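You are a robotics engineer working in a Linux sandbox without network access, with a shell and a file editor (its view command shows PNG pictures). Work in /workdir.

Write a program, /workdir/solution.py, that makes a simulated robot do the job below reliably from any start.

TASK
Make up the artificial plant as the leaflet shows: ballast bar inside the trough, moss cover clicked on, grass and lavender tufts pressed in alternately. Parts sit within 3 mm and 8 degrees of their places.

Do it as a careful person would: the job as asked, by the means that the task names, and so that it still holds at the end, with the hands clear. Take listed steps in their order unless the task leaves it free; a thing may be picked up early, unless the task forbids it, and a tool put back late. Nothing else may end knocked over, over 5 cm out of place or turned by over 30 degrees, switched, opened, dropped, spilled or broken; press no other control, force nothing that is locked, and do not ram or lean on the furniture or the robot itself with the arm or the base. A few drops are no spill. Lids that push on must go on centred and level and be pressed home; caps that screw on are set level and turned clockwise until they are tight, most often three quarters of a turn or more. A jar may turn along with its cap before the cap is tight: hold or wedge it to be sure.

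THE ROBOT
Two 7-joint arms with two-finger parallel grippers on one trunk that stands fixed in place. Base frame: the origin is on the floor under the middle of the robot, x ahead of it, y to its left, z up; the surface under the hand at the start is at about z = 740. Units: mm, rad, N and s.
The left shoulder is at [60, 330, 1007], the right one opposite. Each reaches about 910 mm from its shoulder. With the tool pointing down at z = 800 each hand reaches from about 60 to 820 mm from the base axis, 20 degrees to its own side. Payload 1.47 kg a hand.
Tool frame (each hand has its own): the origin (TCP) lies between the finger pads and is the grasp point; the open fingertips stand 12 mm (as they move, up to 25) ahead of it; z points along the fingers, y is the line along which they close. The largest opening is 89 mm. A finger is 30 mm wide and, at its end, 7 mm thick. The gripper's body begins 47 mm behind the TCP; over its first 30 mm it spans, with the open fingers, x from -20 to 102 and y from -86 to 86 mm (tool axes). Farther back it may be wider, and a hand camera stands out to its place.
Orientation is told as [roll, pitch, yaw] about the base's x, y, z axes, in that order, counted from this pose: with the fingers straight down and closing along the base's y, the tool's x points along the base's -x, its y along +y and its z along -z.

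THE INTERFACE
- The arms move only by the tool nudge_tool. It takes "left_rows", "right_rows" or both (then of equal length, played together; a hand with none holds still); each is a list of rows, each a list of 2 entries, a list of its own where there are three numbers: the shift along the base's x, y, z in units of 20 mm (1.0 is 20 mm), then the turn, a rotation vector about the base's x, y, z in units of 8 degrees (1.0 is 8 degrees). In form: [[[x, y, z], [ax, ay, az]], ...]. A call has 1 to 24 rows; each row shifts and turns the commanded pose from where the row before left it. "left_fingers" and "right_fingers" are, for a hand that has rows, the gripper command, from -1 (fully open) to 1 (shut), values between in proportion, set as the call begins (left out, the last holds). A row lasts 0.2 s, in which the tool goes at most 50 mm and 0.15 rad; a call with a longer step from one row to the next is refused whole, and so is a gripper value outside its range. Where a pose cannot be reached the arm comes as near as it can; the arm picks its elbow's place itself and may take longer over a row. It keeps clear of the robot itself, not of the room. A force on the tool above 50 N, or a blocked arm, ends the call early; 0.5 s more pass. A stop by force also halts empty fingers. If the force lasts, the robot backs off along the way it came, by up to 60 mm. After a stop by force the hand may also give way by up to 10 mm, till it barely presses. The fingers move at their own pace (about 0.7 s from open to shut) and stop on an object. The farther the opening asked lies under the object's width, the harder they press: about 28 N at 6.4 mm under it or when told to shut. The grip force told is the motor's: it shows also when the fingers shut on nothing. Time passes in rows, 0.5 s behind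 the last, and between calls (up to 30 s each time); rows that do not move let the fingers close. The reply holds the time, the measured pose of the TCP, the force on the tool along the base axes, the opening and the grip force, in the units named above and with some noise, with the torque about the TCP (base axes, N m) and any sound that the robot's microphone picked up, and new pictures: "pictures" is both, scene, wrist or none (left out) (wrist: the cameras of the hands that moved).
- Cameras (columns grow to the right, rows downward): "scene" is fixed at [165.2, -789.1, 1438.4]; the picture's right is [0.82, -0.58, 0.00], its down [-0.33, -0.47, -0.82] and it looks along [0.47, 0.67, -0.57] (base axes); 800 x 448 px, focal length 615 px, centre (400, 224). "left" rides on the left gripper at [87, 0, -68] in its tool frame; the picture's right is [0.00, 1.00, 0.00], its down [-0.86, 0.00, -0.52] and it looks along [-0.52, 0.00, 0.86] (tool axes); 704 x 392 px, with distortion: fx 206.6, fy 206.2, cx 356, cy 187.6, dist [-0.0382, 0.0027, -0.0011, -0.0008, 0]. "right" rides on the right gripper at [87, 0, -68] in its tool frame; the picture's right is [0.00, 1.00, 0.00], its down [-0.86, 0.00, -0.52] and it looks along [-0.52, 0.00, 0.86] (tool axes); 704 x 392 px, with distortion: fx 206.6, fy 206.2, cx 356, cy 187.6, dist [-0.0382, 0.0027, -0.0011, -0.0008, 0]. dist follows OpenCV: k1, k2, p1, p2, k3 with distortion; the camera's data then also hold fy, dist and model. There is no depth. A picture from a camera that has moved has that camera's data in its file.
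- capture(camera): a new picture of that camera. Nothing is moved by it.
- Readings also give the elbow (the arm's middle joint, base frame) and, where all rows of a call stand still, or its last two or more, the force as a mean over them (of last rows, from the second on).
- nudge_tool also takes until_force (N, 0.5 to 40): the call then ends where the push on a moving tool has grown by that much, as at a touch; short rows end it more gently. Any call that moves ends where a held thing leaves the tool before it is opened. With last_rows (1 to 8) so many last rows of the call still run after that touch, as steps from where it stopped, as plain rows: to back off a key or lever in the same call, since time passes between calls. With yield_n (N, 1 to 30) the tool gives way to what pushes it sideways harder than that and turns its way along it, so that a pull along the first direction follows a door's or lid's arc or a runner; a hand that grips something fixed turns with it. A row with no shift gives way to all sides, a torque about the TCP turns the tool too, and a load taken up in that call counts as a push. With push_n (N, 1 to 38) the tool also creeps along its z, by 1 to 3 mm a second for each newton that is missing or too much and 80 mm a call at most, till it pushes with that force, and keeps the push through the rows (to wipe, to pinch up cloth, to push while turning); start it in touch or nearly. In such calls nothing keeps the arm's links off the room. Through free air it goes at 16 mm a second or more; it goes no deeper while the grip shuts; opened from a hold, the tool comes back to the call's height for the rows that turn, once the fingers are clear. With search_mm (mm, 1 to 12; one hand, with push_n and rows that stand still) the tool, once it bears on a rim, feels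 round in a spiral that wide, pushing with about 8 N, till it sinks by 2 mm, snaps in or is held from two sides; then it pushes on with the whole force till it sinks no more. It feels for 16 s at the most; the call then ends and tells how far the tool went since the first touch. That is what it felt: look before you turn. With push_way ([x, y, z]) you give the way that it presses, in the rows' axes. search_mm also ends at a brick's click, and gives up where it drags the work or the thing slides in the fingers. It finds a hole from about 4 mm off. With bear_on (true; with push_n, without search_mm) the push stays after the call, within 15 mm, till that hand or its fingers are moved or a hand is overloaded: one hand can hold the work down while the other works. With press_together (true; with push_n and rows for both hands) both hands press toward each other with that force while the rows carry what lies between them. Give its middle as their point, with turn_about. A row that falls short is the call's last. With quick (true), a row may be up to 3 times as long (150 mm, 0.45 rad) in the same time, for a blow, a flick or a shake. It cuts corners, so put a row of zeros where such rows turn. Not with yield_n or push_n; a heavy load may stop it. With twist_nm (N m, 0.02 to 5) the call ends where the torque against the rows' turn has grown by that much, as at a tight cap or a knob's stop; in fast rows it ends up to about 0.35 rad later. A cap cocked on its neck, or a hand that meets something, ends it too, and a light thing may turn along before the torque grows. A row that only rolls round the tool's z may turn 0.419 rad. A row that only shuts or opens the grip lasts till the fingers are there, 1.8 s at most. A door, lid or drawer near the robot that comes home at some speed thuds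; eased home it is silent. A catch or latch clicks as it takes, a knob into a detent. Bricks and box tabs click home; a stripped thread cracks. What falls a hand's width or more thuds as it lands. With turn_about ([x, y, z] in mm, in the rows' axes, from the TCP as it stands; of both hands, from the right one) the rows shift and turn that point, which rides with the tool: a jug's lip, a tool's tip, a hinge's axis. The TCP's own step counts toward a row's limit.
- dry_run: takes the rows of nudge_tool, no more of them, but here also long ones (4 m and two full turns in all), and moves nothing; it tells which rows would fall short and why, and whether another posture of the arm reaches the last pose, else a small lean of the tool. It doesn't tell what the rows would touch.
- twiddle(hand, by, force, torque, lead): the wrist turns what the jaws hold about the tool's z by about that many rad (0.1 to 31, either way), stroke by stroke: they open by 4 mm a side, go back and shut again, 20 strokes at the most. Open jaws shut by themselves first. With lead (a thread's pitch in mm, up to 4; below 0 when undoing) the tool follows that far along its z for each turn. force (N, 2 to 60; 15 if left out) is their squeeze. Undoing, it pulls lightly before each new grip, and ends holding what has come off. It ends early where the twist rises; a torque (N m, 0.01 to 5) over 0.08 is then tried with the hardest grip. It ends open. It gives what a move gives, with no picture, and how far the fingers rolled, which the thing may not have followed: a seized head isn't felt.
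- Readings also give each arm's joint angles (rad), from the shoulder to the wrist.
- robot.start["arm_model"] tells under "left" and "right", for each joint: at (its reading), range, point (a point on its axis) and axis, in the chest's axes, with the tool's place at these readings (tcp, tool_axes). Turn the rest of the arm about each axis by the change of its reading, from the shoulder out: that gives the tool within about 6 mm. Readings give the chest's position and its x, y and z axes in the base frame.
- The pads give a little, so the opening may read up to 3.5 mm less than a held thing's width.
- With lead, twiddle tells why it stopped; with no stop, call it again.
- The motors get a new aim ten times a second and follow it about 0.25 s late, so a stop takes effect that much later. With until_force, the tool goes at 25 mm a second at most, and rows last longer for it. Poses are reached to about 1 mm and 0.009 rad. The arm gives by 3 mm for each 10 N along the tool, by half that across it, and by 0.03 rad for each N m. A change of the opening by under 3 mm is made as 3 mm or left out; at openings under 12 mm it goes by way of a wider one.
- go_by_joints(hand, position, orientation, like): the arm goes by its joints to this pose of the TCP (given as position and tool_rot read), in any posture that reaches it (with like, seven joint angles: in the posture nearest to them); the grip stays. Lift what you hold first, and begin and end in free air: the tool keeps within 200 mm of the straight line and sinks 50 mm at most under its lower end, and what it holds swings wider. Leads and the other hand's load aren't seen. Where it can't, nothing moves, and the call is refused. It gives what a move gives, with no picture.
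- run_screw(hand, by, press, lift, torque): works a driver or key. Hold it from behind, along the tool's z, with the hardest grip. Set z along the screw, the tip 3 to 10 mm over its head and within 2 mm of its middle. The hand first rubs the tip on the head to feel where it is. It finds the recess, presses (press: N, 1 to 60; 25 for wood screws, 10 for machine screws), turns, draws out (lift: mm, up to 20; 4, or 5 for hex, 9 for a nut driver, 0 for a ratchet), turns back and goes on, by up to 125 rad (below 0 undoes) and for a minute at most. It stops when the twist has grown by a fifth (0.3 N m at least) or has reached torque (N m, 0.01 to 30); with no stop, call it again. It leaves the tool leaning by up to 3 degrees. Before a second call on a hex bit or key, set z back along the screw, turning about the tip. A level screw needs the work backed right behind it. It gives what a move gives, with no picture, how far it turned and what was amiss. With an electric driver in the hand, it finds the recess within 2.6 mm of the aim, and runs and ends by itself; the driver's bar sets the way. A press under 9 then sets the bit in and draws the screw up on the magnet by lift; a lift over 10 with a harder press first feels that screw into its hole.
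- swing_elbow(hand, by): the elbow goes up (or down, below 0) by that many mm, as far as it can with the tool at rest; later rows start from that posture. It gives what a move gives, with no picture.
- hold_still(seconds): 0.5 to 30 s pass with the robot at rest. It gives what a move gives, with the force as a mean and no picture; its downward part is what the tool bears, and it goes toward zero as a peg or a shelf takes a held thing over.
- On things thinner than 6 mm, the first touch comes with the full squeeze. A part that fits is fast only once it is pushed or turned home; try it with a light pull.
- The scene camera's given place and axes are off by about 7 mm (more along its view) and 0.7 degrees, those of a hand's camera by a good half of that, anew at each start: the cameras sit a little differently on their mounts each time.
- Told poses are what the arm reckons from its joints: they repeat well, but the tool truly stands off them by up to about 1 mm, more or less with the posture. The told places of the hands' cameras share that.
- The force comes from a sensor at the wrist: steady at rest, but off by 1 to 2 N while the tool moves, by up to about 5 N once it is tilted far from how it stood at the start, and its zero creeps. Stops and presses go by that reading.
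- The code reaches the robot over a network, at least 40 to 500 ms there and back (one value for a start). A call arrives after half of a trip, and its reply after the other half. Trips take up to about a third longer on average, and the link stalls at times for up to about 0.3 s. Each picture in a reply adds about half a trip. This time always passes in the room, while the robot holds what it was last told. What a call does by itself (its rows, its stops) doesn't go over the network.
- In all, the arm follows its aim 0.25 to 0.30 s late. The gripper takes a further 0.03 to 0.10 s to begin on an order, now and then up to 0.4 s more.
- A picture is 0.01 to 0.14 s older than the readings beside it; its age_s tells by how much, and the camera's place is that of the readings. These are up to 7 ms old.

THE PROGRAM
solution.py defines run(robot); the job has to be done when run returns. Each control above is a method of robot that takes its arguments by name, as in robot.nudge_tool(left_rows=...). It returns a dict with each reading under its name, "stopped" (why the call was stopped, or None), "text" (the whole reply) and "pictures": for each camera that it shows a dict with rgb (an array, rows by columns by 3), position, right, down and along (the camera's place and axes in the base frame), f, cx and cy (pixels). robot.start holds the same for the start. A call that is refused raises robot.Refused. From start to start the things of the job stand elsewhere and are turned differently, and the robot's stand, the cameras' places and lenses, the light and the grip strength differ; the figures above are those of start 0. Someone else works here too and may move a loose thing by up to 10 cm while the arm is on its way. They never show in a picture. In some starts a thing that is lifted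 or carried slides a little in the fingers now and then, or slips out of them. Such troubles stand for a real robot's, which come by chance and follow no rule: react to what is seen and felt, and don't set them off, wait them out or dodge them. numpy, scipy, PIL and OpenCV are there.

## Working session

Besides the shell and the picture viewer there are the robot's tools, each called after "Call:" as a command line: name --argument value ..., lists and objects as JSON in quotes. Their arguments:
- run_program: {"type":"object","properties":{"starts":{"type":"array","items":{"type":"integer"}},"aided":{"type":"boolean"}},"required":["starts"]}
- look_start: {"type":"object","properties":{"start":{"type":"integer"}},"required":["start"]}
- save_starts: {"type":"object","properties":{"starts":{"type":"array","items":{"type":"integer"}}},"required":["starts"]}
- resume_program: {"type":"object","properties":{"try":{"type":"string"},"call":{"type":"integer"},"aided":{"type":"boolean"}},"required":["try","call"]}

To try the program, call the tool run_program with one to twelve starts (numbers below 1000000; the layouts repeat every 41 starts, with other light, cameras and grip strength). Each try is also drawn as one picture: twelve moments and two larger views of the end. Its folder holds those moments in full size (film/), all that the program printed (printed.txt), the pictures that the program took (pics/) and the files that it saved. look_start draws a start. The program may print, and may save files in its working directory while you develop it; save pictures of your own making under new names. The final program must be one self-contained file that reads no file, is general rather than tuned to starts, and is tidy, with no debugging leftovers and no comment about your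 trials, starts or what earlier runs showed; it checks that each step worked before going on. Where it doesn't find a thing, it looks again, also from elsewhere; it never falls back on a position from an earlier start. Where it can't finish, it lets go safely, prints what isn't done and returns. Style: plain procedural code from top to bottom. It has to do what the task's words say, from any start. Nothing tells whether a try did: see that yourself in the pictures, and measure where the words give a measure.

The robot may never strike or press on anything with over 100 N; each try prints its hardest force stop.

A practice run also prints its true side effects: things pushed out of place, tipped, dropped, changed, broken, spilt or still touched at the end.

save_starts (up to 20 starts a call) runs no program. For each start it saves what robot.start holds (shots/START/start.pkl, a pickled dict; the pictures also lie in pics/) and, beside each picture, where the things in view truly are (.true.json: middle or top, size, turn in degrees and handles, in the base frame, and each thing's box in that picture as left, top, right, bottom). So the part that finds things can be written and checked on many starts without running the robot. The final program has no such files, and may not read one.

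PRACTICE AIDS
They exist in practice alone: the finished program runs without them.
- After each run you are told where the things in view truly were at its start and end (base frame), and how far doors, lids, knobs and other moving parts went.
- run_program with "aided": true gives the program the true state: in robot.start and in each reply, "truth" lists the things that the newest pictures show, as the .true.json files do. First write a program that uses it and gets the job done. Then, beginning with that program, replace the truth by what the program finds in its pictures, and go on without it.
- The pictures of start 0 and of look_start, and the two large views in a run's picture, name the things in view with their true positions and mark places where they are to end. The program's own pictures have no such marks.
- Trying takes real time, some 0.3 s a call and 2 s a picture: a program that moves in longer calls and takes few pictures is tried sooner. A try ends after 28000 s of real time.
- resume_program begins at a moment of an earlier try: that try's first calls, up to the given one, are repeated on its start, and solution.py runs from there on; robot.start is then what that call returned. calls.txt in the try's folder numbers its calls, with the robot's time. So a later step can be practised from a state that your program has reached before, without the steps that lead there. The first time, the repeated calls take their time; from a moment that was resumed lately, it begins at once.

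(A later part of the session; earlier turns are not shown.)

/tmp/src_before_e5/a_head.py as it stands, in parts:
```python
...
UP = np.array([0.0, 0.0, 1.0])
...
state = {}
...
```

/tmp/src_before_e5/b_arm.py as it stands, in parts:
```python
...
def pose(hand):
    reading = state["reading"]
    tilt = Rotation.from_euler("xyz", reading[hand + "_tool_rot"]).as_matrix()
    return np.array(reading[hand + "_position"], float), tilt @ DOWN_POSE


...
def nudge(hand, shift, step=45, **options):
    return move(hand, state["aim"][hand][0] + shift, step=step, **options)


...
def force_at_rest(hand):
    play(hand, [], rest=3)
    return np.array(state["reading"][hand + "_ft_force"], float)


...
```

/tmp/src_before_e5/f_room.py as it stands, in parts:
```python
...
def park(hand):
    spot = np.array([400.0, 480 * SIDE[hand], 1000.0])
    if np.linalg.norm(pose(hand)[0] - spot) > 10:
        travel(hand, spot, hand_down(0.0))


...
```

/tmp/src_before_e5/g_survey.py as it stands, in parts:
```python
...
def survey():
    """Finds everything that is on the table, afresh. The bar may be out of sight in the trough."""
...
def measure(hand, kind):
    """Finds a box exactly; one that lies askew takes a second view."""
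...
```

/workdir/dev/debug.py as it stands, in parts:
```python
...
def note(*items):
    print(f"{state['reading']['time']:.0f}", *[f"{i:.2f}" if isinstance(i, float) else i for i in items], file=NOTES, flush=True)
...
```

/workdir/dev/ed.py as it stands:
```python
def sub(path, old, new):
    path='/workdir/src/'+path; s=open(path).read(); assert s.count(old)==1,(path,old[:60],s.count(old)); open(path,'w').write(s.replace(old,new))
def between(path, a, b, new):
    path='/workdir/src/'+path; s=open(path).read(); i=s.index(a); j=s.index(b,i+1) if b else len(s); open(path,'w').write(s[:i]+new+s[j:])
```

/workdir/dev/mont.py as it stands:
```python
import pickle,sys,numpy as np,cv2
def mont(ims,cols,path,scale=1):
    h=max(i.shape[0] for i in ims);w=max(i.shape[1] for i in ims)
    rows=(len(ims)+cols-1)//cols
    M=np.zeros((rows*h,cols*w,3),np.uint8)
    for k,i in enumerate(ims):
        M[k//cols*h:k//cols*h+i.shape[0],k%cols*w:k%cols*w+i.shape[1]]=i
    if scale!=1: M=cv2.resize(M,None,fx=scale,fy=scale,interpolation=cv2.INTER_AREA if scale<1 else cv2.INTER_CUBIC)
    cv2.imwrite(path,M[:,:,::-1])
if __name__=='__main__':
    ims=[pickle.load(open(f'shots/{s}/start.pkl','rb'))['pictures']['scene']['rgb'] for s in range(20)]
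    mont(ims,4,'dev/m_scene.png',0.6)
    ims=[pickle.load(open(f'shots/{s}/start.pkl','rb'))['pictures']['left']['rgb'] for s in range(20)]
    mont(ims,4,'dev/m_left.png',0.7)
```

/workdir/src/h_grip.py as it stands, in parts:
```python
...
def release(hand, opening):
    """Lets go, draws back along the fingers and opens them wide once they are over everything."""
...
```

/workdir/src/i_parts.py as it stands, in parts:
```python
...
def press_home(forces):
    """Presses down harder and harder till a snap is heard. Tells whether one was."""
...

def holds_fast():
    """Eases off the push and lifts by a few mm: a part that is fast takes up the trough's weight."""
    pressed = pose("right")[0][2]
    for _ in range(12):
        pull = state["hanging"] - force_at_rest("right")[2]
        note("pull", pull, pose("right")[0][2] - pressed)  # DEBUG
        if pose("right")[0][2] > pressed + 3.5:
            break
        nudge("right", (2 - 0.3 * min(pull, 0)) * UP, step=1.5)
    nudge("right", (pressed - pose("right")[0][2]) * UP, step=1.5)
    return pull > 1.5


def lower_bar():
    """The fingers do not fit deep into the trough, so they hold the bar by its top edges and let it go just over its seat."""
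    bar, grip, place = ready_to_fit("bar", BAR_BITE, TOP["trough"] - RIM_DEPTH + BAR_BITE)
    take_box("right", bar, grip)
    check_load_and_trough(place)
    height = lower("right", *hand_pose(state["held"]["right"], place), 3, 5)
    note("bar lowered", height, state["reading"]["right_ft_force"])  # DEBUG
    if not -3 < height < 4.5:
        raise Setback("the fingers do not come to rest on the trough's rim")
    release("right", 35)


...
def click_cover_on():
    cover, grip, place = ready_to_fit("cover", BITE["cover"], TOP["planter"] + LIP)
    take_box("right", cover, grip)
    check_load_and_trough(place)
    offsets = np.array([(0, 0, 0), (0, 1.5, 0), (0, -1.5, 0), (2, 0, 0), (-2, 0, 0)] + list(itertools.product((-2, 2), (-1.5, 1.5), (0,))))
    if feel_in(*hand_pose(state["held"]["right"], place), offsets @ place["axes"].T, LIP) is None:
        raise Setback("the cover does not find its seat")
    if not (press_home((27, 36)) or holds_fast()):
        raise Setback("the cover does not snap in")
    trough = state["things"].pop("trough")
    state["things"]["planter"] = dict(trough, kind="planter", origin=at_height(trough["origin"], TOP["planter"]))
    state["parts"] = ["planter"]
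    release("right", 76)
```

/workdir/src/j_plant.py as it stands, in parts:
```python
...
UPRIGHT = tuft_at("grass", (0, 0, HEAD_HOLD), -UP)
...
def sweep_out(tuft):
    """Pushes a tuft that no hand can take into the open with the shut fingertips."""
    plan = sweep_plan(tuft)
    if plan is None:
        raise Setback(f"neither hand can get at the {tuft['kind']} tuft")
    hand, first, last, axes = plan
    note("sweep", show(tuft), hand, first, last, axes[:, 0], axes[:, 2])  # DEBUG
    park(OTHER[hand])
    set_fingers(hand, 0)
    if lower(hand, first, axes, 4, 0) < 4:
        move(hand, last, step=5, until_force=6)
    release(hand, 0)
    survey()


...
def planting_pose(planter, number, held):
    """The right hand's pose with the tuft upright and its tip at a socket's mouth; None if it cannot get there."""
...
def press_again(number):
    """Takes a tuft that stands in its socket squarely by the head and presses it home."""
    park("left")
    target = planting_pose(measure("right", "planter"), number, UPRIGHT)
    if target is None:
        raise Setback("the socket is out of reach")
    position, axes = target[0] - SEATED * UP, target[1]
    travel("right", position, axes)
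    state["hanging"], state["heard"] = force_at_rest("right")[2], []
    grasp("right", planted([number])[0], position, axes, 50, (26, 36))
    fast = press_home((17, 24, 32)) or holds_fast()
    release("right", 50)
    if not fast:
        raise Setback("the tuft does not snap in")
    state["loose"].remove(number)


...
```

```bash
cd /workdir && cat src/f_room.py src/h_grip.py
```

```text
# ---------------------------------------------------------------- keeping clear of things

CAMERA = np.array([87.0, 0.0, -68.0])
PALM = np.vstack([lattice(spans, 18) for spans in (
    [(-22, 22), (-52, 52), (-64, -47)], [(-38, 38), (-52, 52), (-190, -82)],
    [(72, 104), (-16, 16), (-98, -62)], [(-62, -38), (-20, 20), (-120, -80)])]
    + [lattice([(-45, 45), (-45, 45), (-300, -210)], 40)])
LOW = 772.0
MEETING = np.array([(475.0, y, 790.0) for y in (0, 120, 240)])


def fingertips(opening):
    """How far the fingertips stand ahead of the tool's origin."""
    return np.interp(opening, (0, 14, 33, 45, 60, OPEN), (24.5, 25.3, 24.5, 23.4, 20.8, 12.4))


def hand_shape(opening):
    """Points all over the gripper, in its own axes."""
    tip, pad = fingertips(opening), opening / 2
    finger = np.vstack([lattice([(-15, 15), (pad, pad + 7), (tip - 7, tip)], 8),
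                        lattice([(-15, 15), (pad, pad + 14), (tip - 40, tip - 9)], 11),
                        lattice([(-15, 15), (pad + 14, pad + 28), (tip - 54, tip - 44)], 16),
                        lattice([(-15, 15), (pad + 28, 60 + 0.3 * opening), (-50, -33)], 18)])
    return np.vstack([finger, finger * (1, -1, 1), PALM])


def distance(thing, points):
    """How far each point is from a thing; below zero inside it."""
    local = within(thing, points)
    if thing["kind"] in KINDS:
        s = local[..., 0].clip(0, 90)
        beyond = np.stack([np.abs(local[..., 0] - 45) - 45,
                           np.linalg.norm(local[..., 1:], axis=-1) - np.interp(s, *PROFILE)], axis=-1)
    else:
        half = np.array(SIZE[thing["kind"]]) / 2
        beyond = np.abs(local + half[2] * UP) - half
    return np.linalg.norm(np.maximum(beyond, 0), axis=-1) + np.minimum(beyond.max(axis=-1), 0)


def others(*but):
    """Everything on the table but these."""
    things = [*state["things"].values(), *state["tufts"], *planted()]
    return [thing for thing in things if not any(thing is spared for spared in but)]


def clearance(points, things):
    """The least room between the points and the things; the leaflet is given a wider berth."""
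    return min([distance(thing, points).min() - 8 * (thing["kind"] == "leaflet") for thing in things], default=100.0)


def room(position, axes, opening, things):
    return clearance(position + hand_shape(opening) @ axes.T, things)


def relative(thing, position, axes):
    return dict(thing, origin=(thing["origin"] - position) @ axes, axes=axes.T @ thing["axes"])


def absolute(thing, position, axes):
    return dict(thing, origin=position + axes @ thing["origin"], axes=axes @ thing["axes"])


def hand_pose(held, place):
    """The pose of the hand that brings what it holds to a place."""
    axes = place["axes"] @ held["axes"].T
    return place["origin"] - axes @ held["origin"], axes


def bulk(hand):
    """Points all over the gripper and what it holds, in its own axes."""
    held = state["held"][hand]
    return np.vstack([hand_shape(gap(hand))] + ([body(held)] if held else []))


def top(thing):
    return body(thing)[:, 2].max()


def skyline():
    """The height of the highest thing on the table, the leaflet aside."""
    return max([top(thing) for thing in others() if thing["kind"] != "leaflet"] + [TOP["planter"]])


def flight_height(hand, axes, floor=None):
    """The height from which on the hand, turned like this, passes over the skyline or a lower floor."""
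    return (floor or skyline()) + 14 - (bulk(hand) @ axes[2]).min()


def way_over(hand, position, axes, floor, step, farthest=np.inf):
    """Poses that lead up to clear the floor and across, to the pose or over it."""
    start = state["aim"][hand]
    first, last = ((overhead(hand, place, spin, flight_height(hand, spin, floor)), spin) for place, spin in (start, (position, axes)))
    second, third = ((np.minimum(place, (farthest, np.inf, np.inf)), spin) for place, spin in (first, last))
    across = [(at_height(place, max(place[2], flight_height(hand, spin, floor))), spin)
              for place, spin in route(hand, second, third, step)]
    return line(start, first, step), line(first, second, step) + across + line(third, last, step)


def travel(hand, position, axes):
    """Goes up, across over everything and round the leaflet, and ends at the pose or over it.

    What the hand holds is carried slowly and no higher than need be, so that a fall does little harm.
    """
    points, sky = bulk(hand), skyline()
    step = 20 if state["held"][hand] else 38
    floors = [LOW, TOP["planter"]] if state["held"][hand] and not state["setback"] else []
    for floor, farthest in [(floor, np.inf) for floor in floors + [sky]] + [(sky, 520)]:
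        upward, across = way_over(hand, position, axes, floor, step, farthest)
        taller = [thing for thing in others() if top(thing) > floor + 4]
        if min(clearance(place + points @ spin.T, taller) for place, spin in across) > (24 if floor < sky else 6):
            break
    if not play(hand, upward + across):
        raise Setback(f"the {hand} hand was stopped on its way")
    if not arrived(hand) and not by_joints(hand, *across[-1]):
        raise Setback(f"the {hand} hand does not get to where it should be")


def park(hand):
    spot = np.array([400.0, 480 * SIDE[hand], 1000.0])
    if np.linalg.norm(pose(hand)[0] - spot) > 10:
        travel(hand, spot, hand_down(0.0))


def outward(hand, point):
    return bearing(point - shoulder(hand))


def look_from(hand, position, axes, past_load=True):
    """A view from this pose, or from as near to it as is safe."""
    position = overhead(hand, position, axes, flight_height(hand, axes))
    leaflet = [state["things"][name] for name in state["things"] if name == "leaflet"]
    while clearance(position + bulk(hand) @ axes.T, leaflet) < 10:
        position = position + (-6, 0, 6)
    travel(hand, position, axes)
    return look(hand, past_load)

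# ---------------------------------------------------------------- taking up and putting down

def grasp(hand, thing, position, axes, opening, widths):
    """Comes in along the fingers, shuts them on a thing and makes sure that they hold it."""
    travel(hand, position - 75 * axes[:, 2], axes)
    near = position - 30 * axes[:, 2]
    if state["aim"][hand][0][2] > position[2] + 90 or abs(gap(hand) - opening) > 3:
        set_fingers(hand, opening)
    poses = line(state["aim"][hand], (position - 55 * axes[:, 2], axes), 25) + [(near, axes)]
    if not (play(hand, poses, until_force=8) and move(hand, position, step=4, until_force=7)):
        note("touch", pose(hand)[0] - position)  # DEBUG
        if np.linalg.norm(pose(hand)[0] - position) > 3:
            raise Setback(f"something is in the way of the fingers at the {thing['kind']}")
        nudge(hand, UP)
    width = set_fingers(hand, widths[0] - 6 if widths[0] > 20 else 0)
    note("grasp", hand, thing["kind"], width, pose(hand)[0] - position)  # DEBUG
    if not widths[0] < width < widths[1]:
        set_fingers(hand, opening)
        raise Setback(f"the fingers did not shut on the {thing['kind']}")
    play(hand, [], opening=0, rest=2)
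    state["held"][hand] = dict(relative(thing, *pose(hand)), width=width)
    state["things"].pop(thing["kind"], None)
    state["tufts"] = [tuft for tuft in state["tufts"] if tuft is not thing]


def release(hand, opening):
    """Lets go, draws back along the fingers and opens them wide once they are over everything."""
    state["held"][hand] = None
    set_fingers(hand, opening)
    position, axes = state["aim"][hand]
    back = position - 35 * axes[:, 2]
    play(hand, line((position, axes), (back, axes), 12)
         + line((back, axes), (overhead(hand, back, axes, flight_height(hand, axes)), axes), 30))
    play(hand, [], opening=OPEN, rest=2)


def lower(hand, position, axes, force, beyond):
    """Brings the hand down to a pose, and a little beyond till it feels a touch. Gives how high over it that was."""
    travel(hand, position, axes)
    if state["aim"][hand][0][2] < position[2] + 14 or move(hand, position + 12 * UP, step=5, until_force=force + 3):
        move(hand, position - beyond * UP, step=2, until_force=force)
    check_hold(hand)
    return pose(hand)[0][2] - position[2]


def free_places(hand, held):
    """Places on the table for what a hand holds, those with the most room first."""
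    kind, things, places = held["kind"], others(), []
    spots = ground((520, 0), (180, 480), TABLE, 20).reshape(-1, 3)
    spots = spots[evidence(state["views"], "table", spots) > -0.9] if kind in KINDS else spots
    start = absolute(held, *pose(hand))
    for heading in np.arange(0, 360, 30) * DEG:
        axes = frame(UP, level(heading))
        if kind in KINDS:
            spine = spots[:, None] + np.outer((-45, -20, 0, 25, 45), level(heading)) + 15 * UP
            ends, users, wanted = spine[:, [1]], ["left"], 85
        else:
            spine = spots[:, None] + np.outer(np.linspace(-0.5, 0.5, 9) * SIZE[kind][0], level(heading)) + 15 * UP
            ends, users, wanted = spine[:, [1, 7]] if kind in ("trough", "planter") else spine[:, [4]], ["right"], 150
        space = np.min([distance(thing, spine).min(axis=1) - 60 * (thing["origin"][2] > 780 and thing["kind"] in KINDS)
                        for thing in things] + [spine[..., 0].min(axis=1) - 250], axis=0)
        far = np.linalg.norm((ends - shoulder(users[0]))[..., :2], axis=-1)
        cost = (np.maximum(wanted - space, 0) + 3 * np.maximum(55 - space, 0) + 3 * np.maximum(far.max(axis=1) - 620, 0)
                + 3 * np.maximum(330 - far.min(axis=1), 0) + 0.03 * np.linalg.norm(spots - start["origin"], axis=1)
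                + 3 * abs(wrap(heading - bearing(start["axes"][:, 0]))))
        if kind in ("trough", "planter"):
            cost += np.maximum(200 - np.linalg.norm((spine[:, :, None] - MEETING)[..., :2], axis=-1).min(axis=(1, 2)), 0)
        if kind in KINDS:
            cost += 60 * (np.cos(heading - np.arctan2(*(spots - shoulder("left"))[:, 1::-1].T)) > 0.3)
        places += [(cost[k], spots[k], axes) for k in np.flatnonzero(space > 45)]
    return sorted(places, key=lambda place: place[0])


def resting_poses(held, spot, axes):
    """The ways in which the held thing can be set down at a place, the gentlest first."""
    if held["kind"] not in KINDS:
        return [dict(held, origin=at_height(spot, TOP[held["kind"]]), axes=axes)]
    places = []
    for angle, flip in itertools.product((10.6, 25, -10, 40, -25, 55, -40, -55, 70), (0, np.pi)):
        place = dict(held, axes=axes @ turn([0, -angle * DEG, 0]) @ turn([flip, 0, 0]))
        lowest = np.min(np.array(PROFILE[0]) * np.sin(angle * DEG) - np.array(PROFILE[1]) * np.cos(angle * DEG))
        places.append(dict(place, origin=at_height(spot - 45 * axes[:, 0], TABLE - lowest)))
    return places


def put_down_plan(hand, held, tried):
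    """A place for what the hand holds that is away from those tried, with the hand's pose there."""
    for _, spot, axes in free_places(hand, held):
        if all(np.linalg.norm(spot - other) > 100 for other in tried):
            for place in resting_poses(held, spot, axes):
                position, spin = hand_pose(held, place)
                if (spin[2, 2] < -0.75 and stretch(hand, position + 60 * UP, spin) < 625
                        and (position + hand_shape(gap(hand)) @ spin.T)[:, 2].min() > TABLE
                        and room(position, spin, min(gap(hand) + 18, OPEN), others()) > 8 and reachable(hand, position, spin)):
                    return spot, axes, place
    raise Setback(f"there is no room to put the {held['kind']} down")


def put_down(hand):
    """Sets what the hand holds down where there is room, and where the hand that needs it next can reach."""
    held, tried = state["held"][hand], []
    if held["kind"] in KINDS:
        held = between_fingers(held)
    for _ in range(3):
        spot, axes, place = put_down_plan(hand, held, tried)
        position, spin = hand_pose(held, place)
        under = (position + hand_shape(gap(hand)) @ spin.T)[:, 2].min() - TABLE
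        height = lower(hand, position, spin, 3, max(under - 4, 5))
        note("put down", hand, show(place), height)  # DEBUG
        if height < 25:
            break
        tried.append(spot)
    if held["kind"] in KINDS:
        state["tufts"].append(tuft_at(held["kind"], at_height(place["origin"], TABLE + 5), axes @ turn([0, -LYING_SLOPE, 0])[:, 0]))
    else:
        state["things"][held["kind"]] = place
    release(hand, min(gap(hand) + 18, OPEN))


# How far under a box's top the fingertips take hold of it.
BITE = {"trough": 25, "planter": 32, "bar": 20, "cover": 9}


def box_grips(hand, box, bite, offsets, pitches):
    """Poses and openings with which a hand can take a box across its width, the best first."""
    width, things, grips = SIZE[box["kind"]][1], others(box), []
    for offset in offsets:
        for pitch in pitches:
            for heading in (0, np.pi):
                axes = box["axes"] @ hand_down(heading, pitch * DEG)
                tips = on(box, (offset, 0, 15 * abs(np.sin(pitch * DEG)) - bite))
                position = tips - fingertips(width) * axes[:, 2]
                for opening in (width + 20, width + 10):
                    space = room(position, axes, opening, things)
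                    cost = abs(offset) + abs(pitch) + 3 * max(6 - space, 0) + (width + 20 - opening) / 2
                    if space > -1 and reachable(hand, position, axes, 637):
                        cost += abs(wrap(bearing(axes[:, 0]) - outward(hand, position)))
                        grips.append((cost, position, axes, opening))
    return sorted(grips, key=lambda grip: grip[0])


def take_box(hand, box, grip):
    width = SIZE[box["kind"]][1]
    grasp(hand, box, *grip[1:], (width - 4.5, width + 3))
    state["held"][hand]["origin"][1] = 0
    state["held"][hand]["axes"] = frame(state["held"][hand]["axes"][:, 2], state["held"][hand]["axes"][:, 0] * (1, 0, 1))


def shift_box(kind):
    """Sets a box down where there is room round it and the right hand reaches it well."""
    offsets = {"bar": (0, -25, 25, -50, 50), "planter": (0, -20, 20, -40, 40)}.get(kind, (0, -40, 40, -80, 80))
    pitches = (0,) if kind == "cover" else (0, 15, -15, 28, -28)
    options = {hand: box_grips(hand, state["things"][kind], BITE[kind], offsets, pitches) for hand in HANDS}
    hand = min(HANDS, key=lambda hand: options[hand][0][0] + 10 * (hand == "left") if options[hand] else np.inf)
    park(OTHER[hand])
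    box = measure(hand, kind)
    grips = box_grips(hand, box, BITE[kind], offsets, pitches)
    if not grips:
        raise Setback(f"neither hand can get hold of the {kind}")
    take_box(hand, box, grips[0])
    put_down(hand)
```

```bash
cd /workdir && cat src/e_tufts.py; cat dev/build.py dev/debug.py dev/ed.py dev/judge.py; ls; ls dev
```

```text
# ---------------------------------------------------------------- finding the tufts

KINDS = ("grass", "lavender")
PROFILE = ([0, 3, 11.9, 12, 34.5, 62, 70, 80, 90], [1.5, 3.5, 3.5, 7, 7, 16, 16, 13, 4])
LYING_SLOPE, SEATED = 10.6 * DEG, 12.5
LYING, STANDING = (10.6, 10.6, 10.6, 10.6, -15, 28), (89, -89)
COLLAR = [(3, 0), (8, 0)] + [(s, t) for s in (15, 20, 25, 30) for t in (-4, 0, 4)]
STEMS = [(s, t * (s - 18) / 4.5) for s in (37, 43, 49, 55) for t in (-1, 0, 1)]
HEAD = [(s, t) for s in (67, 73, 79) for t in (-9, -3, 3, 9)]
BESIDE = [(s, side * t) for side in (-1, 1) for s, t in ((-6, 2), (2, 8), (7, 8), (15, 11), (20, 11), (25, 11), (30, 11),
                                                       (40, 17), (52, 24), (66, 26), (80, 26), (97, 7))]


def tuft_at(kind, tip, direction):
    return {"kind": kind, "origin": np.array(tip, float),
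            "axes": np.roll(frame(direction, np.cross(UP, direction) + (1e-6, 0, 0)), 1, axis=1)}


def along(tuft, distance):
    return tuft["origin"] + np.multiply.outer(distance, tuft["axes"][:, 0])


def slope(tuft):
    return np.arcsin(tuft["axes"][2, 0])


def planted(numbers=None, planter=None):
    """The tufts that stand in the planter's sockets."""
    numbers = state["planted"] if numbers is None else numbers
    return [tuft_at(KINDS[number % 2], on(planter or state["things"]["planter"], SOCKETS[number] - SEATED * UP), UP)
            for number in numbers]


def tuft_scores(views, tips, directions):
    """For each guess at a tuft's place, how well the views bear it out as grass and as lavender."""
    s, t = np.array(COLLAR + STEMS + HEAD + BESIDE).T
    collar, stems, head, beside = np.split(np.arange(len(s)), np.cumsum([len(COLLAR), len(STEMS), len(HEAD)]))
    total, weight = np.zeros((2, len(tips))), np.full(len(tips), 0.25)
    for view in views:
        sight = tips + 45 * directions - camera(view)[0]
        across = np.cross(directions, unit(sight))
        broadside = np.linalg.norm(across, axis=1)
        rows, columns, seen = pixels(view, tips[:, None] + s[:, None] * directions[:, None]
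                                     + t[:, None] * (across / broadside[:, None])[:, None])
        seen &= likeness(view, "slate")[rows, columns] < 0.5
        green, blade, bloom = (likeness(view, name)[rows, columns] * seen for name in ("green", "blade", "bloom"))
        plant = np.maximum(green, bloom)
        smooth = np.minimum(green, -blade)
        stalk = smooth[:, collar].mean(axis=1) * broadside + plant[:, collar].mean(axis=1) * (1 - broadside)
        spill = (plant[:, beside] + seen[:, beside]).mean(axis=1) * broadside
        grass = (green + blade)[:, np.r_[stems, head]].mean(axis=1)
        lavender = plant[:, stems].mean(axis=1) + np.maximum(bloom, 0.3 * green - 0.7 * seen)[:, head].mean(axis=1)
        match = (0.35 + 0.65 * broadside) * (stalk + np.array([grass, lavender])) - 0.7 * spill
        nearness = (300 / np.linalg.norm(sight, axis=1)).clip(0, 2) ** 2
        total += nearness * match / 3
        weight += nearness * (0.2 + 0.8 * seen.mean(axis=1))
    return total / weight


def resting_odds(tips, directions):
    """A malus for hanging in the air or being sunk in the table. A fallen tuft may also stand on its head."""
    s, radius = np.array([2.0, 13, 66]), np.array([2.0, 7, 16])
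    points = tips[:, None] + s[:, None] * directions[:, None]
    heights = points[..., 2] - TABLE - radius * np.sqrt(1 - directions[:, 2:] ** 2)
    rise = np.where(directions[:, 2] < -0.97, tips[:, 2] - 90 - TABLE, np.maximum(heights[:, :2].min(axis=1), heights[:, 2]))
    propped = np.zeros(len(tips), bool)
    for box in state["things"].values():
        propped |= (np.abs(within(box, points)[..., :2]) < np.array(SIZE[box["kind"]][:2]) / 2 + 20).all(axis=2).any(axis=1)
    askew = np.minimum(np.abs(directions[:, 2] - 0.1) - 0.45, 0.97 - np.abs(directions[:, 2])).clip(0, 0.2)
    return 0.03 * np.minimum(heights.min(axis=1) + 1, 0) - np.minimum(0.02 * np.abs(rise), np.where(propped, 0.04, 1)) - askew


def best_tuft(views, heads, slopes):
    """The best match for a tuft whose head is at one of these places, and its score."""
    dice = state["dice"]
    heads = heads[dice.integers(len(heads), size=3200)]
    slopes = dice.choice(np.array(slopes) * DEG, len(heads))
    headings = dice.uniform(0, 2 * np.pi, len(heads))
    directions = np.column_stack([np.cos(slopes) * np.cos(headings), np.cos(slopes) * np.sin(headings), np.sin(slopes)])
    middles = heads - 23 * directions
    for spread in (8, 6, 4.5, 3, 2, 1.5, 1, 0.7, 0.5):
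        tips = middles - 45 * directions
        scores = tuft_scores(views, tips, directions) + resting_odds(tips, directions)
        order = np.argsort(-scores.max(axis=0))[:int(8 + 6 * spread)]
        best, kind = order[0], scores[:, order[0]].argmax()
        found = dict(tuft_at(KINDS[kind], tips[best], directions[best]), score=scores[kind, best])
        parents = np.tile(order, 16)
        jitter = dice.normal(0, spread, (2, len(parents), 3)) * (np.arange(len(parents)) >= len(order))[:, None]
        middles = middles[parents] + jitter[0] * (0.7, 0.7, 0.4)
        directions = unit(directions[parents] + jitter[1] * (0.025, 0.025, 0.015))
    return found


def find_tufts(views, middle=WORK_MIDDLE, half=WORK_HALF, most=7):
    """All the tufts that the views show in a patch of the table, the clearest first.

    Seen end on, a standing tuft fits into any green patch, so it has to cover more green than a lying one would.
    """
    views = without(views, planted())
    places = np.vstack([ground(middle, half, z, 6).reshape(-1, 3) for z in (757, 770, 813)])
    foliage = np.maximum(evidence(views, "blade", places), evidence(views, "bloom", places))
    places, tufts = places[foliage > 0], []
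    for _ in range(most + 3):
        places = places[np.maximum(evidence(views, "blade", places), evidence(views, "bloom", places)) > 0]
        if len(places) < 3 or len(tufts) == most:
            break
        tuft = best_tuft(views, places, LYING + STANDING)
        if tuft["score"] < 0.1:
            break
        if abs(slope(tuft)) > 1.0:
            near = np.argsort(np.linalg.norm(places - along(tuft, 68.0), axis=1))[:150]
            rivals = tuft, best_tuft(views, places[near], LYING)
            note("rivals", *[(show(t), silhouette(views, t)(t["origin"][None], t["axes"].T[:1])) for t in rivals])  # DEBUG
            tuft = max(rivals, key=lambda rival: silhouette(views, rival)(rival["origin"][None], rival["axes"].T[:1]))
        tufts.append(tuft)
        views = without(views, [tuft], 0)
    return tufts


def collar_outline(tuft, eye):
    """Points on the outline of a tuft's peg and collar as seen from the eye, and the way outward from each."""
    sight = within(tuft, eye) - (15, 0, 0)
    across, axis = unit(np.cross((1, 0, 0), sight)), np.array([1.0, 0, 0])
    beyond = unit(np.cross(sight, across))
    beyond *= -np.sign(beyond[0])
    s = np.r_[np.arange(4, 8.5, 1.0), np.arange(14, 31, 1.0)]
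    points = [s[:, None] * axis + side * np.interp(s, *PROFILE)[:, None] * across for side in (-1, 1)]
    outward = [np.tile(side * across, (len(s), 1)) for side in (-1, 1)]
    fan = np.array([np.cos(a) * beyond + np.sin(a) * across for a in np.linspace(-1, 1, 7)])
    return np.vstack(points + [3.3 * axis + 3.3 * fan]), np.vstack(outward + [fan])


def search(score, leeway):
    """The shift and turn, within about the leeway, that scores best; score rates many of them at once."""
    tries = state["dice"].normal(0, 1, (800, 6)) * leeway
    for spread in (0.5, 0.3, 0.2, 0.1, 0.05, 0):
        best = tries[np.argsort(0.004 * np.sum((tries / (leeway + 1e-9)) ** 2, axis=1) - score(tries))[:25]]
        tries = np.vstack([best, np.repeat(best, 12, axis=0) + state["dice"].normal(0, spread, (300, 6)) * leeway])
    return best[0]


def settle_tuft(tuft, views, leeway, pivot, whole):
    """Moves a tuft to where the views show its peg and collar, and if whole, its leaves as well.

    It turns about the point that lies the length of pivot from its tip.
    """
    outlines = [(view, *collar_outline(tuft, camera(view)[0])) for view in views]
    hinge = np.array([pivot, 0.0, 0.0])

    def moved(local, changes):
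        return on(tuft, local + changes[:, None, :3] + np.cross(changes[:, None, 3:], local - hinge))

    def score(changes):
        total = np.zeros(len(changes))
        for view, local, outward in outlines:
            image = cv2.GaussianBlur(likeness(view, "green"), (0, 0), 1.2)
            for side in (-1, 1):
                rows, columns, seen = pixels(view, moved(local + 2 * side * outward, changes))
                total -= side * (image[rows, columns] * seen).mean(axis=1) / (2 * len(views))
        if whole:
            ends = moved(np.array([(0.0, 0, 0), (1, 0, 0)]), changes)
            total += 1.5 * tuft_scores(views, ends[:, 0], unit(ends[:, 1] - ends[:, 0]))[KINDS.index(tuft["kind"])]
        return total

    change = search(score, np.array(leeway, float))
    return dict(shifted(tuft, change + np.r_[hinge - turn(change[3:]) @ hinge, 0, 0, 0]), score=score(change[None])[0])


def silhouette(views, tuft):
    """A function that rates guesses near a tuft's place by how much of the plant's colour they cover in the views."""
    sights, middle = [], along(tuft, 30.0)
    for view in views:
        eye = camera(view)[0]
        plane = middle + ground((0, 0), (75, 75), 0, 2.5).reshape(-1, 3) @ frame(middle - eye, (1, 2, 3)).T
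        rows, columns, seen = pixels(view, plane)
        sights.append((eye, unit(plane[seen] - eye).T, likeness(view, tuft["kind"])[rows, columns][seen]))

    def score(tips, directions):
        total = np.zeros(len(tips))
        for eye, rays, colour in sights:
            start = tips - eye
            start_ray, axis_ray, start_axis = start @ rays, directions @ rays, np.sum(start * directions, axis=1)[:, None]
            s = ((start_ray * axis_ray - start_axis) / (1.001 - axis_ray ** 2)).clip(3, 63)
            squared = np.sum(start ** 2, axis=1)[:, None] + s * (2 * start_axis + s) - (start_ray + s * axis_ray) ** 2
            total += (0.5 + (1.1 * np.interp(s, *PROFILE) - np.sqrt(np.abs(squared))) / 4).clip(0, 1) @ colour
        return total / (280 * len(views))

    return score


def sharpness(view, points):
    """How fast the colour changes along each row of points."""
    red, blue, green = (sample(view["tint"][..., k], project(view, points)) for k in range(3))
    colour = np.exp([green + red, green, green + blue])
    return np.linalg.norm(ndimage.gaussian_filter1d(colour, 4, order=1, mode="nearest"), axis=0)


def trace_peg(view, tuft):
    """Pixels on the middle line of a tuft's peg and collar, and the pixel of its tip (or None).

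    It goes by their edges, since a gleam on the collar takes the green out of one side of it.
    """
    sight, axis = unit(along(tuft, 15.0) - camera(view)[0]), tuft["axes"][:, 0]
    across, steps, middle = unit(np.cross(axis, sight)), np.arange(-40, 41) / 8, []
    for s in np.r_[np.arange(4.0, 10, 1.5) if abs(sight @ axis) < 0.5 else [], np.arange(15.0, 30, 2)]:
        points, radius = along(tuft, s) + np.outer(steps, across), np.interp(s, *PROFILE)
        match = sharpness(view, points - radius * across) * sharpness(view, points + radius * across)
        spot = project(view, points[match.argmax()])
        if 0 < match.argmax() < len(steps) - 1 and sample(likeness(view, "green"), spot[None]) > -0.5:
            middle.append(spot)
    points = along(tuft, 4 - np.arange(60) / 4)
    end = sharpness(view, points).argmax()
    return np.reshape(middle, (-1, 2)), project(view, points[end]) if 0 < end < len(points) - 1 else None


def peg_misfit(view, tuft, trace, extra=0):
    """By how many pixels a trace lies off the tuft's middle line, and its end off the tuft's rounded tip."""
    middle, tip = trace
    ball, collar = project(view, along(tuft, np.array([3.5, 30])), extra)
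    ahead = unit(ball - collar)
    radius = 3.2 * view["lens"][0] / np.linalg.norm(along(tuft, 3.5) - camera(view)[0])
    return np.r_[(middle - ball) @ (-ahead[1], ahead[0]), [] if tip is None else [2 * ((tip - ball) @ ahead - radius)]]


def fit_peg(tuft, own, views):
    """Moves a held tuft to where its own hand's camera and the other hand's show its peg and collar.

    The other camera may be off a little. The result carries the number of views that "agree" with it.
    """
    scale, change = np.array([4, 3, 3, 0, 0.1, 0.1, 2, 2, 0, 0, 0, 0]), np.zeros(12)

    def misfits(values):
        moved = shifted(tuft, (values * scale)[:6])
        return [peg_misfit(view, moved, trace, 0 if view is own else (values * scale)[6:])
                for view, trace in zip([own] + views, traces)]

    for _ in range(3):
        traces = [trace_peg(view, shifted(tuft, (change * scale)[:6])) for view in [own] + views]
        change = least_squares(lambda values: np.concatenate(misfits(values) + [0.3 * values]), change,
                               loss="soft_l1", f_scale=0.4).x
    agree = sum(len(misfit) > 7 and np.median(np.abs(misfit)) < 1.5 for misfit in misfits(change)[1:])
    note("peg fit", [np.round(m, 1)[[0, len(m) // 2, -2, -1]] for m in misfits(change) if len(m) > 2], (change * scale)[6:8])  # DEBUG
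    return dict(shifted(tuft, (change * scale)[:6]), agree=agree)
import glob,sys
s=''.join(open(f).read()+'\n' for f in sorted(glob.glob('/workdir/src/*.py'))).rstrip()+'\n'
if 'final' in sys.argv: s=''.join(l for l in s.splitlines(True) if not l.rstrip().endswith('# DEBUG'))
else: s+=open('/workdir/dev/debug.py').read()
for extra in [a for a in sys.argv[1:] if a.endswith('.py')]: s+=open(extra).read()
open('/workdir/solution.py','w').write(s); compile(s,'solution.py','exec'); print(len(s.splitlines()),'lines')


import pickle, time
np.set_printoptions(precision=2, suppress=True, linewidth=200)
KEPT = []
NOTES = open("notes.txt", "w")
def note(*items):
    print(f"{state['reading']['time']:.0f}", *[f"{i:.2f}" if isinstance(i, float) else i for i in items], file=NOTES, flush=True)
def show(t):
    if t["kind"] in KINDS:
        return f"<{t['kind'][0]} {along(t,45.).round(1)} h{bearing(t['axes'][:,0])/DEG:.0f} s{slope(t)/DEG:.0f} q{t.get('score',0):.2f}>"
    return f"<{t['kind']} {t['origin'].round(1)} h{bearing(t['axes'][:,0])/DEG:.1f}>"
def keep(tag, **data):
    if "views" in data:
        data["views"] = [dict(v, classes={}, tint=v["tint"].astype(np.float16)) for v in data["views"]]
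    KEPT.append(1)
    data.update(tag=tag, mount=dict(state["mount"]), truth=state["reading"].get("truth"))
    if len(KEPT) <= 8:
        pickle.dump(data, open(f"keep_{len(KEPT):02d}_{tag}.pkl", "wb"))
def true_tuft(hand, camera=None):
    if "truth" not in state["reading"]: return None
    r = state["robot"].capture(camera=camera or hand)
    p, a = pose(hand)
    ts = sorted([t for t in r.get("truth", []) if "tuft" in t["name"] and "rack" not in t["name"]], key=lambda t: np.linalg.norm(p - t["centre"]))
    if not ts: return None
    t = ts[0]
    return t["name"][0], t["centre"], t["yaw"], t["tilt"], (np.array(t["centre"]) - p) @ a, gap(hand), state["reading"][hand + "_gripper_force"]

def sub(path, old, new):
    path='/workdir/src/'+path; s=open(path).read(); assert s.count(old)==1,(path,old[:60],s.count(old)); open(path,'w').write(s.replace(old,new))
def between(path, a, b, new):
    path='/workdir/src/'+path; s=open(path).read(); i=s.index(a); j=s.index(b,i+1) if b else len(s); open(path,'w').write(s[:i]+new+s[j:])
import sys,glob,re
for d in sorted(glob.glob(f'/workdir/runs/{sys.argv[1]}_*')):
    p=open(d+'/printed.txt').read().strip().splitlines()
    print(d.split('/')[-1], len(open(d+'/calls.txt').readlines()), '|', ' '.join(l.replace('Setback: ','') for l in p)[:600])
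dev
pics
runs
shots
solution.py
src
start0
a.png
b.png
base.py
build.py
cam.py
col.py
collect.py
data.py
debug.py
ed.py
judge.py
kin.py
lib.py
m_left.png
m_scene.png
mont.py
pics.py
runviews.py
show.py
stress.py
t_box.py
t_cal.py
t_head.py
t_insp.py
t_meet.py
t_off.py
t_off2.py
t_peg.py
t_prop.py
t_ring.py
t_riv.py
t_slide.py
t_sweep.py
t_tuft.py
t_tuft2.py
t_wall.py
truth.py
x_drop.py
x_head.py
x_nosnap.py
x_search.py
x_sweep.py
```

```bash
cd /workdir && ls runs | tail -20; for d in runs/030_*; do echo $d; grep -E "STEP press_again|pull|STEP click" $d/notes.txt | head -60; done
```

```text
027_start125
027_start126
028_start114
028_start118
029_start127
029_start128
029_start129
029_start130
029_start131
029_start132
029_start133
029_start134
029_start135
029_start136
029_start137
029_start138
030_start128
030_start133
030_start135
030_start138
runs/030_start128
91 STEP click_cover_on () 0
130 pull -34.80 0.00
134 pull -12.60 0.00
137 pull -2.20 0.20
139 pull 0.00 0.00
142 pull 4.80 0.10
144 pull 4.90 2.20
147 pull 5.20 4.20
350 STEP press_again (0,) 0
519 STEP press_again (2,) 0
546 pull -31.00 -0.10
550 pull -11.70 -0.10
552 pull -3.70 0.00
555 pull -0.30 -0.10
558 pull 0.10 0.40
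560 pull 2.30 1.60
563 pull 5.00 3.60
701 STEP press_again (4,) 0
726 pull -30.00 -0.30
730 pull -12.10 -0.50
732 pull -1.60 -0.50
735 pull 0.40 -0.30
738 pull 0.10 -0.20
741 pull 0.70 2.60
744 pull 5.60 4.80
1036 STEP press_again (1,) 0
1183 STEP press_again (3,) 0
1209 pull -31.50 -0.40
1213 pull -11.70 -1.10
1216 pull -2.00 -1.20
1219 pull 0.10 -1.00
1221 pull 0.20 -0.50
1224 pull 2.70 0.30
1226 pull 2.60 2.40
1229 pull 6.60 4.10
1530 STEP press_again (5,) 0
runs/030_start133
195 STEP click_cover_on () 0
231 pull -34.30 0.00
235 pull -13.50 0.00
238 pull -3.50 0.00
240 pull 0.00 0.20
242 pull 4.10 0.50
244 pull 5.00 2.50
247 pull 5.00 4.50
409 STEP press_again (0,) 0
538 STEP press_again (2,) 0
563 pull -30.70 -0.10
566 pull -9.20 0.10
569 pull -0.20 0.10
572 pull 1.40 0.30
574 pull 2.70 2.50
576 pull 5.50 4.70
690 STEP press_again (4,) 0
714 pull -30.30 0.00
718 pull -11.00 -0.10
720 pull -2.40 -0.10
722 pull -0.10 0.20
726 pull 0.00 2.00
728 pull 0.00 4.20
762 STEP press_again (4,) 1
790 pull -30.30 0.00
793 pull -11.00 -0.20
796 pull -2.60 -0.20
798 pull -0.20 -0.10
800 pull 1.20 0.20
802 pull 3.60 1.60
804 pull 5.40 4.00
1240 STEP press_again (1,) 0
1477 STEP press_again (3,) 0
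1501 pull -31.80 0.30
1504 pull -10.40 0.30
1507 pull -1.70 0.10
1509 pull -0.10 0.20
1511 pull 2.10 0.40
1513 pull 3.20 2.50
1516 pull 6.40 4.50
1677 STEP press_again (5,) 0
1712 STEP press_again (5,) 1
runs/030_start135
82 STEP click_cover_on () 0
130 STEP click_cover_on () 1
170 pull -34.30 0.00
174 pull -14.90 0.00
177 pull -3.60 0.10
180 pull 0.20 0.20
182 pull 4.50 0.50
185 pull 5.30 2.00
187 pull 5.20 3.90
417 STEP press_again (0,) 0
558 STEP press_again (2,) 0
585 pull -30.50 0.00
589 pull -9.30 -0.20
592 pull -2.20 -0.20
594 pull -0.20 -0.20
597 pull 4.60 0.00
599 pull 5.50 2.30
602 pull 5.40 3.70
733 STEP press_again (4,) 0
758 pull -32.20 0.00
761 pull -9.00 0.00
764 pull -1.30 0.10
766 pull -0.10 0.30
769 pull 1.60 1.90
771 pull 4.40 4.40
1089 STEP press_again (1,) 0
1258 STEP press_again (3,) 0
1283 pull -31.70 0.10
1287 pull -11.60 0.20
1290 pull -0.80 0.30
1292 pull 0.40 0.20
1294 pull 3.90 0.30
1297 pull 6.30 2.70
1299 pull 6.60 4.80
1416 STEP press_again (5,) 0
1447 STEP press_again (5,) 1
1482 STEP press_again (5,) 2
1520 STEP press_again (5,) 3
1553 STEP press_again (5,) 4
1588 STEP press_again (5,) 5
1627 STEP press_again (5,) 6
runs/030_start138
87 STEP click_cover_on () 0
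124 pull -1.20 0.00
126 pull 4.70 -0.10
129 pull 5.20 2.10
131 pull 5.20 3.50
133 pull 5.20 5.70
326 STEP press_again (0,) 0
467 STEP press_again (2,) 0
494 pull -31.60 -0.10
497 pull -11.10 -0.10
500 pull -3.10 -0.10
502 pull -0.60 0.10
505 pull 4.40 0.60
507 pull 5.40 1.60
509 pull 5.40 4.00
659 STEP press_again (4,) 0
692 pull -31.60 0.00
696 pull -11.60 0.00
698 pull -3.50 0.00
701 pull 0.10 0.20
703 pull 0.20 0.40
706 pull 0.20 4.00
741 STEP press_again (4,) 1
773 pull -31.10 0.00
776 pull -9.10 0.00
779 pull -1.70 0.20
782 pull -0.10 0.10
784 pull 4.60 1.80
786 pull 5.20 3.70
1054 STEP press_again (1,) 0
1198 STEP press_again (3,) 0
1223 pull -30.00 0.00
1227 pull -11.10 0.00
1229 pull -3.20 0.10
1232 pull 0.20 0.20
1234 pull 4.20 0.30
1237 pull 5.80 2.40
1239 pull 6.50 4.30
1354 STEP press_again (5,) 0
1393 STEP press_again (5,) 1
1434 STEP press_again (5,) 2
1468 STEP press_again (5,) 3
1504 STEP press_again (5,) 4
1543 STEP press_again (5,) 5
1575 STEP press_again (5,) 6
```

```bash
cd /workdir && cat dev/x_nosnap.py dev/stress.py dev/x_drop.py dev/pics.py; sed -n 1,45p runs/030_start135/notes.txt | cut -c1-220
```

```text
plain_press = press_home
def keep(*a, **k): pass
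def press_home(forces):
    if forces == (17, 24) and state["planted"][-1] in (0, 4, 1, 5):
        state["aim"]["right"] = pose("right")
        return False
    return plain_press(forces)
plain_snapped = snapped
def snapped():
    return plain_snapped() and not (state["planted"][-1:] in ([2], [4], [3]) or not state["planted"])

STRESS = {"rng": None, "left": {"tuft": 6, "bar": 1, "cover": 1, "trough": 1, "planter": 1}}
ODDS = {"tuft": 0.10, "bar": 0.3, "cover": 0.3, "trough": 0.3, "planter": 0.3}
plain_play = play
def true_tuft(*a): return None
def keep(*a, **k): pass
def play(hand, poses, opening=None, rest=0, **options):
    if STRESS["rng"] is None:
        STRESS["rng"] = np.random.default_rng(int(state["robot"].start["pictures"]["left"]["rgb"].sum()))
    held = state["held"][hand]
    if held and len(poses) > 3 and not options and opening is None:
        key = "tuft" if held["kind"] in KINDS else held["kind"]
        if STRESS["left"][key] and STRESS["rng"].random() < ODDS[key]:
            STRESS["left"][key] -= 1
            k = STRESS["rng"].integers(1, len(poses))
            plain_play(hand, poses[:k])
            note("STRESS drop", hand, held["kind"], pose(hand)[0])
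            state["held"][hand] = None
            plain_play(hand, poses[k:k + 3], opening=gap(hand) + 12, rest=2)
            plain_play(hand, [], opening=0, rest=3)
            raise Setback(f"STRESS {held['kind']}")
    return plain_play(hand, poses, opening, rest, **options)

RNG = []
plain_feel = feel_in
plain_snapped = snapped
def keep(*a, **k): pass
def snapped():
    held = state["held"]["right"]
    return plain_snapped() and not (held["kind"] == "cover" or len(state["planted"]) in (0, 1))
def feel_in(position, axes, offsets, depth):
    if not RNG:
        RNG.append(np.random.default_rng(int(state["robot"].start["pictures"]["left"]["rgb"].sum())))
        RNG.append(RNG[0].integers(2, 7))
    rng, held = RNG[0], state["held"]["right"]
    if held["kind"] in KINDS and len(state["planted"]) >= RNG[1]:
        top_ = at_height(position, state["aim"]["right"][0][2]), axes
        poses = line(state["aim"]["right"], top_, 10) + line(top_, (position + 3 * UP, axes), 5)
        k = rng.integers(3, len(poses))
        play("right", poses[:k])
        note("STRESS drop", within(state["things"]["planter"], absolute(held, *pose("right"))["origin"]), state["planted"])
        state["held"]["right"] = None
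        play("right", [], opening=gap("right") + 12, rest=4)
        play("right", [], opening=0, rest=3)
        release("right", 16)
        planter = state["things"]["planter"]
        look_over("right", planter, 110)
        truth = state["reading"]["truth"]
        for t in truth:
            if "tuft" in t["name"] and "rack" not in t["name"]:
                c = within(planter, np.array(t["centre"], float))
                if abs(c[0]) < 200 and abs(c[1]) < 90 and not (abs(c[2] - 32.5) < 1 and t["tilt"] < 2):
                    print("dropped", t["name"], c, t["tilt"], "planted", state["planted"], "calls", state["reading"]["time"])
                    if c[2] > -20:
                        print(repr(state["mount"]), show(planter), state["misses"])
                        raise SystemExit
        raise Setback("STRESS")
    return plain_feel(position, axes, offsets, depth)
plain_run = run
def run(robot):
    try:
        plain_run(robot)
    except SystemExit:
        pickle.dump({k: v for k, v in state.items() if k in ("mount", "things", "planted", "parts", "misses", "table", "tufts")}, open("state.pkl", "wb"))
import sys,glob,cv2,numpy as np
sys.path.insert(0,'dev')
from mont import mont
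# usage: pics.py run cols scale t0 t1 [t0 t1 ...]
d=sys.argv[1]; fs=sorted(glob.glob(f"runs/{d}/pics/*.png"),key=lambda f:int(f.split("/")[-1].split("_")[0]))
caps=[l for l in open(f'runs/{d}/calls.txt') if 'capture' in l]
fs=fs[len(fs)-len(caps):]
T=list(map(float,sys.argv[4:])); ims=[]
for l,f in zip(caps,fs):
    t=float(l.split()[1])
    if any(a<=t<=b for a,b in zip(T[::2],T[1::2])):
        im=cv2.imread(f)[:,:,::-1].copy(); cv2.putText(im,f'{l.strip()} {f.split("/")[-1]}',(5,20),0,0.6,(255,255,0),2); ims.append(im)
mont(ims,int(sys.argv[2]),'dev/a.png',float(sys.argv[3]))
8 STEP survey () 0
23 box <bar [ 566.  -372.9  768. ] h163.4> 0.84
23 box <bar [ 821.2 -634.9  768. ] h0.3> 0.31
23 box <cover [ 541.8 -274.6  757. ] h178.8> 0.88
23 box <trough [597.5 -94.  790. ] h162.6> 0.84
23 box <trough [600.4 602.6 790. ] h0.2> 0.45
23 box <trough [ 756.6 -647.8  790. ] h6.7> 0.18
23 box <rack [541.7 258.7 757. ] h97.0> 0.63
23 box <rack [869.1 621.6 757. ] h-0.0> 0.74
23 survey <leaflet [844.6 -28.  871.7] h90.0> <bar [ 566.  -372.9  768. ] h163.4> <cover [ 541.8 -274.6  757. ] h178.8> <trough [597.5 -94.  790. ] h162.6> <rack [869.1 621.6 757. ] h-0.0> <l [396.  216.7 751.7] h111 s9 
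23 STEP calibrate ('right', 'cover') 0
29 box <cover [ 528.3 -274.5  757. ] h178.4> 0.80
29 box <cover [ 538.2 -274.8  757. ] h178.5> 0.79
29 measure right <cover [ 532.5 -274.5  757. ] h178.7> 0.80 9.30 [0, 1, 2, 3, 4, 5, 6] 2.25
41 calibrate right [ 2.56 -0.91 -8.91  0.   -0.   -0.  ] 19 0.18 <cover [ 535.3 -276.1  757. ] h178.8>
41 STEP put_bar_in () 0
46 box <trough [601.5 -91.1 790. ] h161.4> 1.00
46 measure right <trough [601.5 -91.1 790. ] h161.4> 1.00 7.50 None None
50 box <bar [ 559.2 -372.2  768. ] h163.3> 1.00
50 measure right <bar [ 559.2 -372.2  768. ] h163.3> 1.00 6.93 None None
61 grasp right bar 30.00 [ 0.33  0.3  -0.73]
66 in hand [-0.47  0.73  0.34] 0.92 0.89 None None
66 trough aside [-0.32  0.44  0.  ] 0.69 0.95
73 bar lowered 2.00 [-0.1, -0.7, -1.5]
80 box <trough [601.6 -91.3 790. ] h161.4> 1.00
80 measure right <trough [601.6 -91.3 790. ] h161.4> 1.00 0.24 None None
82 bar seated [-1.33 -0.59  0.  ] [0.   0.   0.46] 1.00
82 STEP click_cover_on () 0
84 box <trough [601.6 -91.2 790. ] h161.4> 1.00
84 measure right <trough [601.6 -91.2 790. ] h161.4> 1.00 0.23 None None
88 box <cover [ 535.1 -276.   757. ] h178.9> 1.00
88 measure right <cover [ 535.2 -276.1  757. ] h178.8> 1.00 0.18 [0, 1, 2, 3, 4, 5, 6] 0.04
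96 touch [ 0.68 -0.38  4.45]
96 Setback: something is in the way of the fingers at the cover
130 box <cover [ 446.9 -313.6  757. ] h-178.8> 0.99
130 box <trough [602.1 -90.7 790. ] h161.5> 0.95
130 box <rack [537.6 268.2 757. ] h-83.8> 0.94
130 survey <leaflet [844.6 -28.  871.7] h90.0> <cover [ 446.9 -313.6  757. ] h-178.8> <trough [602.1 -90.7 790. ] h161.5> <rack [537.6 268.2 757. ] h-83.8> <l [421.1  56.5 751.7] h143 s10 q0.58> <l [598.8 299.3 758.3] h-
130 STEP click_cover_on () 1
136 box <trough [601.7 -91.2 790. ] h161.4> 1.00
136 measure right <trough [601.7 -91.2 790. ] h161.4> 1.00 0.81 None None
140 box <cover [ 446.2 -313.7  757. ] h-178.9> 1.00
140 measure right <cover [ 446.3 -313.8  757. ] h-178.9> 1.00 0.77 [0, 1, 2, 3, 4, 5, 6] 0.05
151 grasp right cover 58.00 [ 0.31 -0.74 -0.55]
156 in hand [-0.08  0.47 -0.1 ] 0.02 1.00 [1, 2, 3, 4] 0.15
```

```bash
cd /workdir && cat > /tmp/e.py <<'EOF'
import sys; sys.path.insert(0,'/workdir/dev')
from ed import *
between('i_parts.py','def holds_fast','def lower_bar','''def holds_fast():
    """Eases off the push and lifts by a few mm: a part that is fast takes up the trough's weight."""
    pressed = pose("right")[0][2]
    for _ in range(14):
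        pull = state["hanging"] - force_at_rest("right")[2]
        note("pull", pull, pose("right")[0][2] - pressed)  # DEBUG
        if pull > 3 or pose("right")[0][2] > pressed + 6:
            break
        nudge("right", (2 - 0.3 * min(pull, 0)) * UP, step=1.5)
    nudge("right", (pressed - pose("right")[0][2]) * UP, step=1.5)
    return pull > 3


''')
sub('i_parts.py','press_home((27, 36))','press_home((27, 32))')
sub('j_plant.py','planting_pose(measure("right", "planter"), number, UPRIGHT)','planting_pose(state["things"]["planter"], number, UPRIGHT)')
sub('j_plant.py','''    release(hand, 0)
    survey()''','''    release(hand, 0)
    park(hand)
    survey()''')
EOF
python3 /tmp/e.py; grep -n "survey()" src/*.py; grep -h "press " runs/02[49]*/notes.txt | grep -E "press (27|36)" | cut -c1-120 | awk '{print $3,$4,$5,$6,$7,$8,$9}' | sort | uniq -c | sort -rn | head; python3 dev/pics.py 030_start135 2 1 0 23
```

```text
src/g_survey.py:15:def survey():
src/j_plant.py:115:    survey()
src/k_run.py:35:                survey()
      1 27 ['heard: snap'] [610.1 -78. 811. ]
      1 27 ['heard: snap'] [609.8 20.5 810.7] [-11.7,
      1 27 ['heard: snap'] [577.4 115.2 811.5] [-10.7,
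      1 27 ['heard: snap'] [564.2 59.7 810.8] [-6.6,
      1 27 ['heard: snap'] [559.7 -30.4 810.5] [-8.4,
      1 27 ['heard: snap'] [554.7 -50.9 810.7] [-12.3,
      1 27 ['heard: snap'] [549.3 -82.7 810.5] [-8.8,
      1 27 ['heard: snap'] [523.7 -63.3 811.1] [-10.8,
      1 27 ['heard: snap'] [477.4 92.4 811. ]
      1 27 ['heard: snap'] [ 623.1 -184.1 810.1]
```

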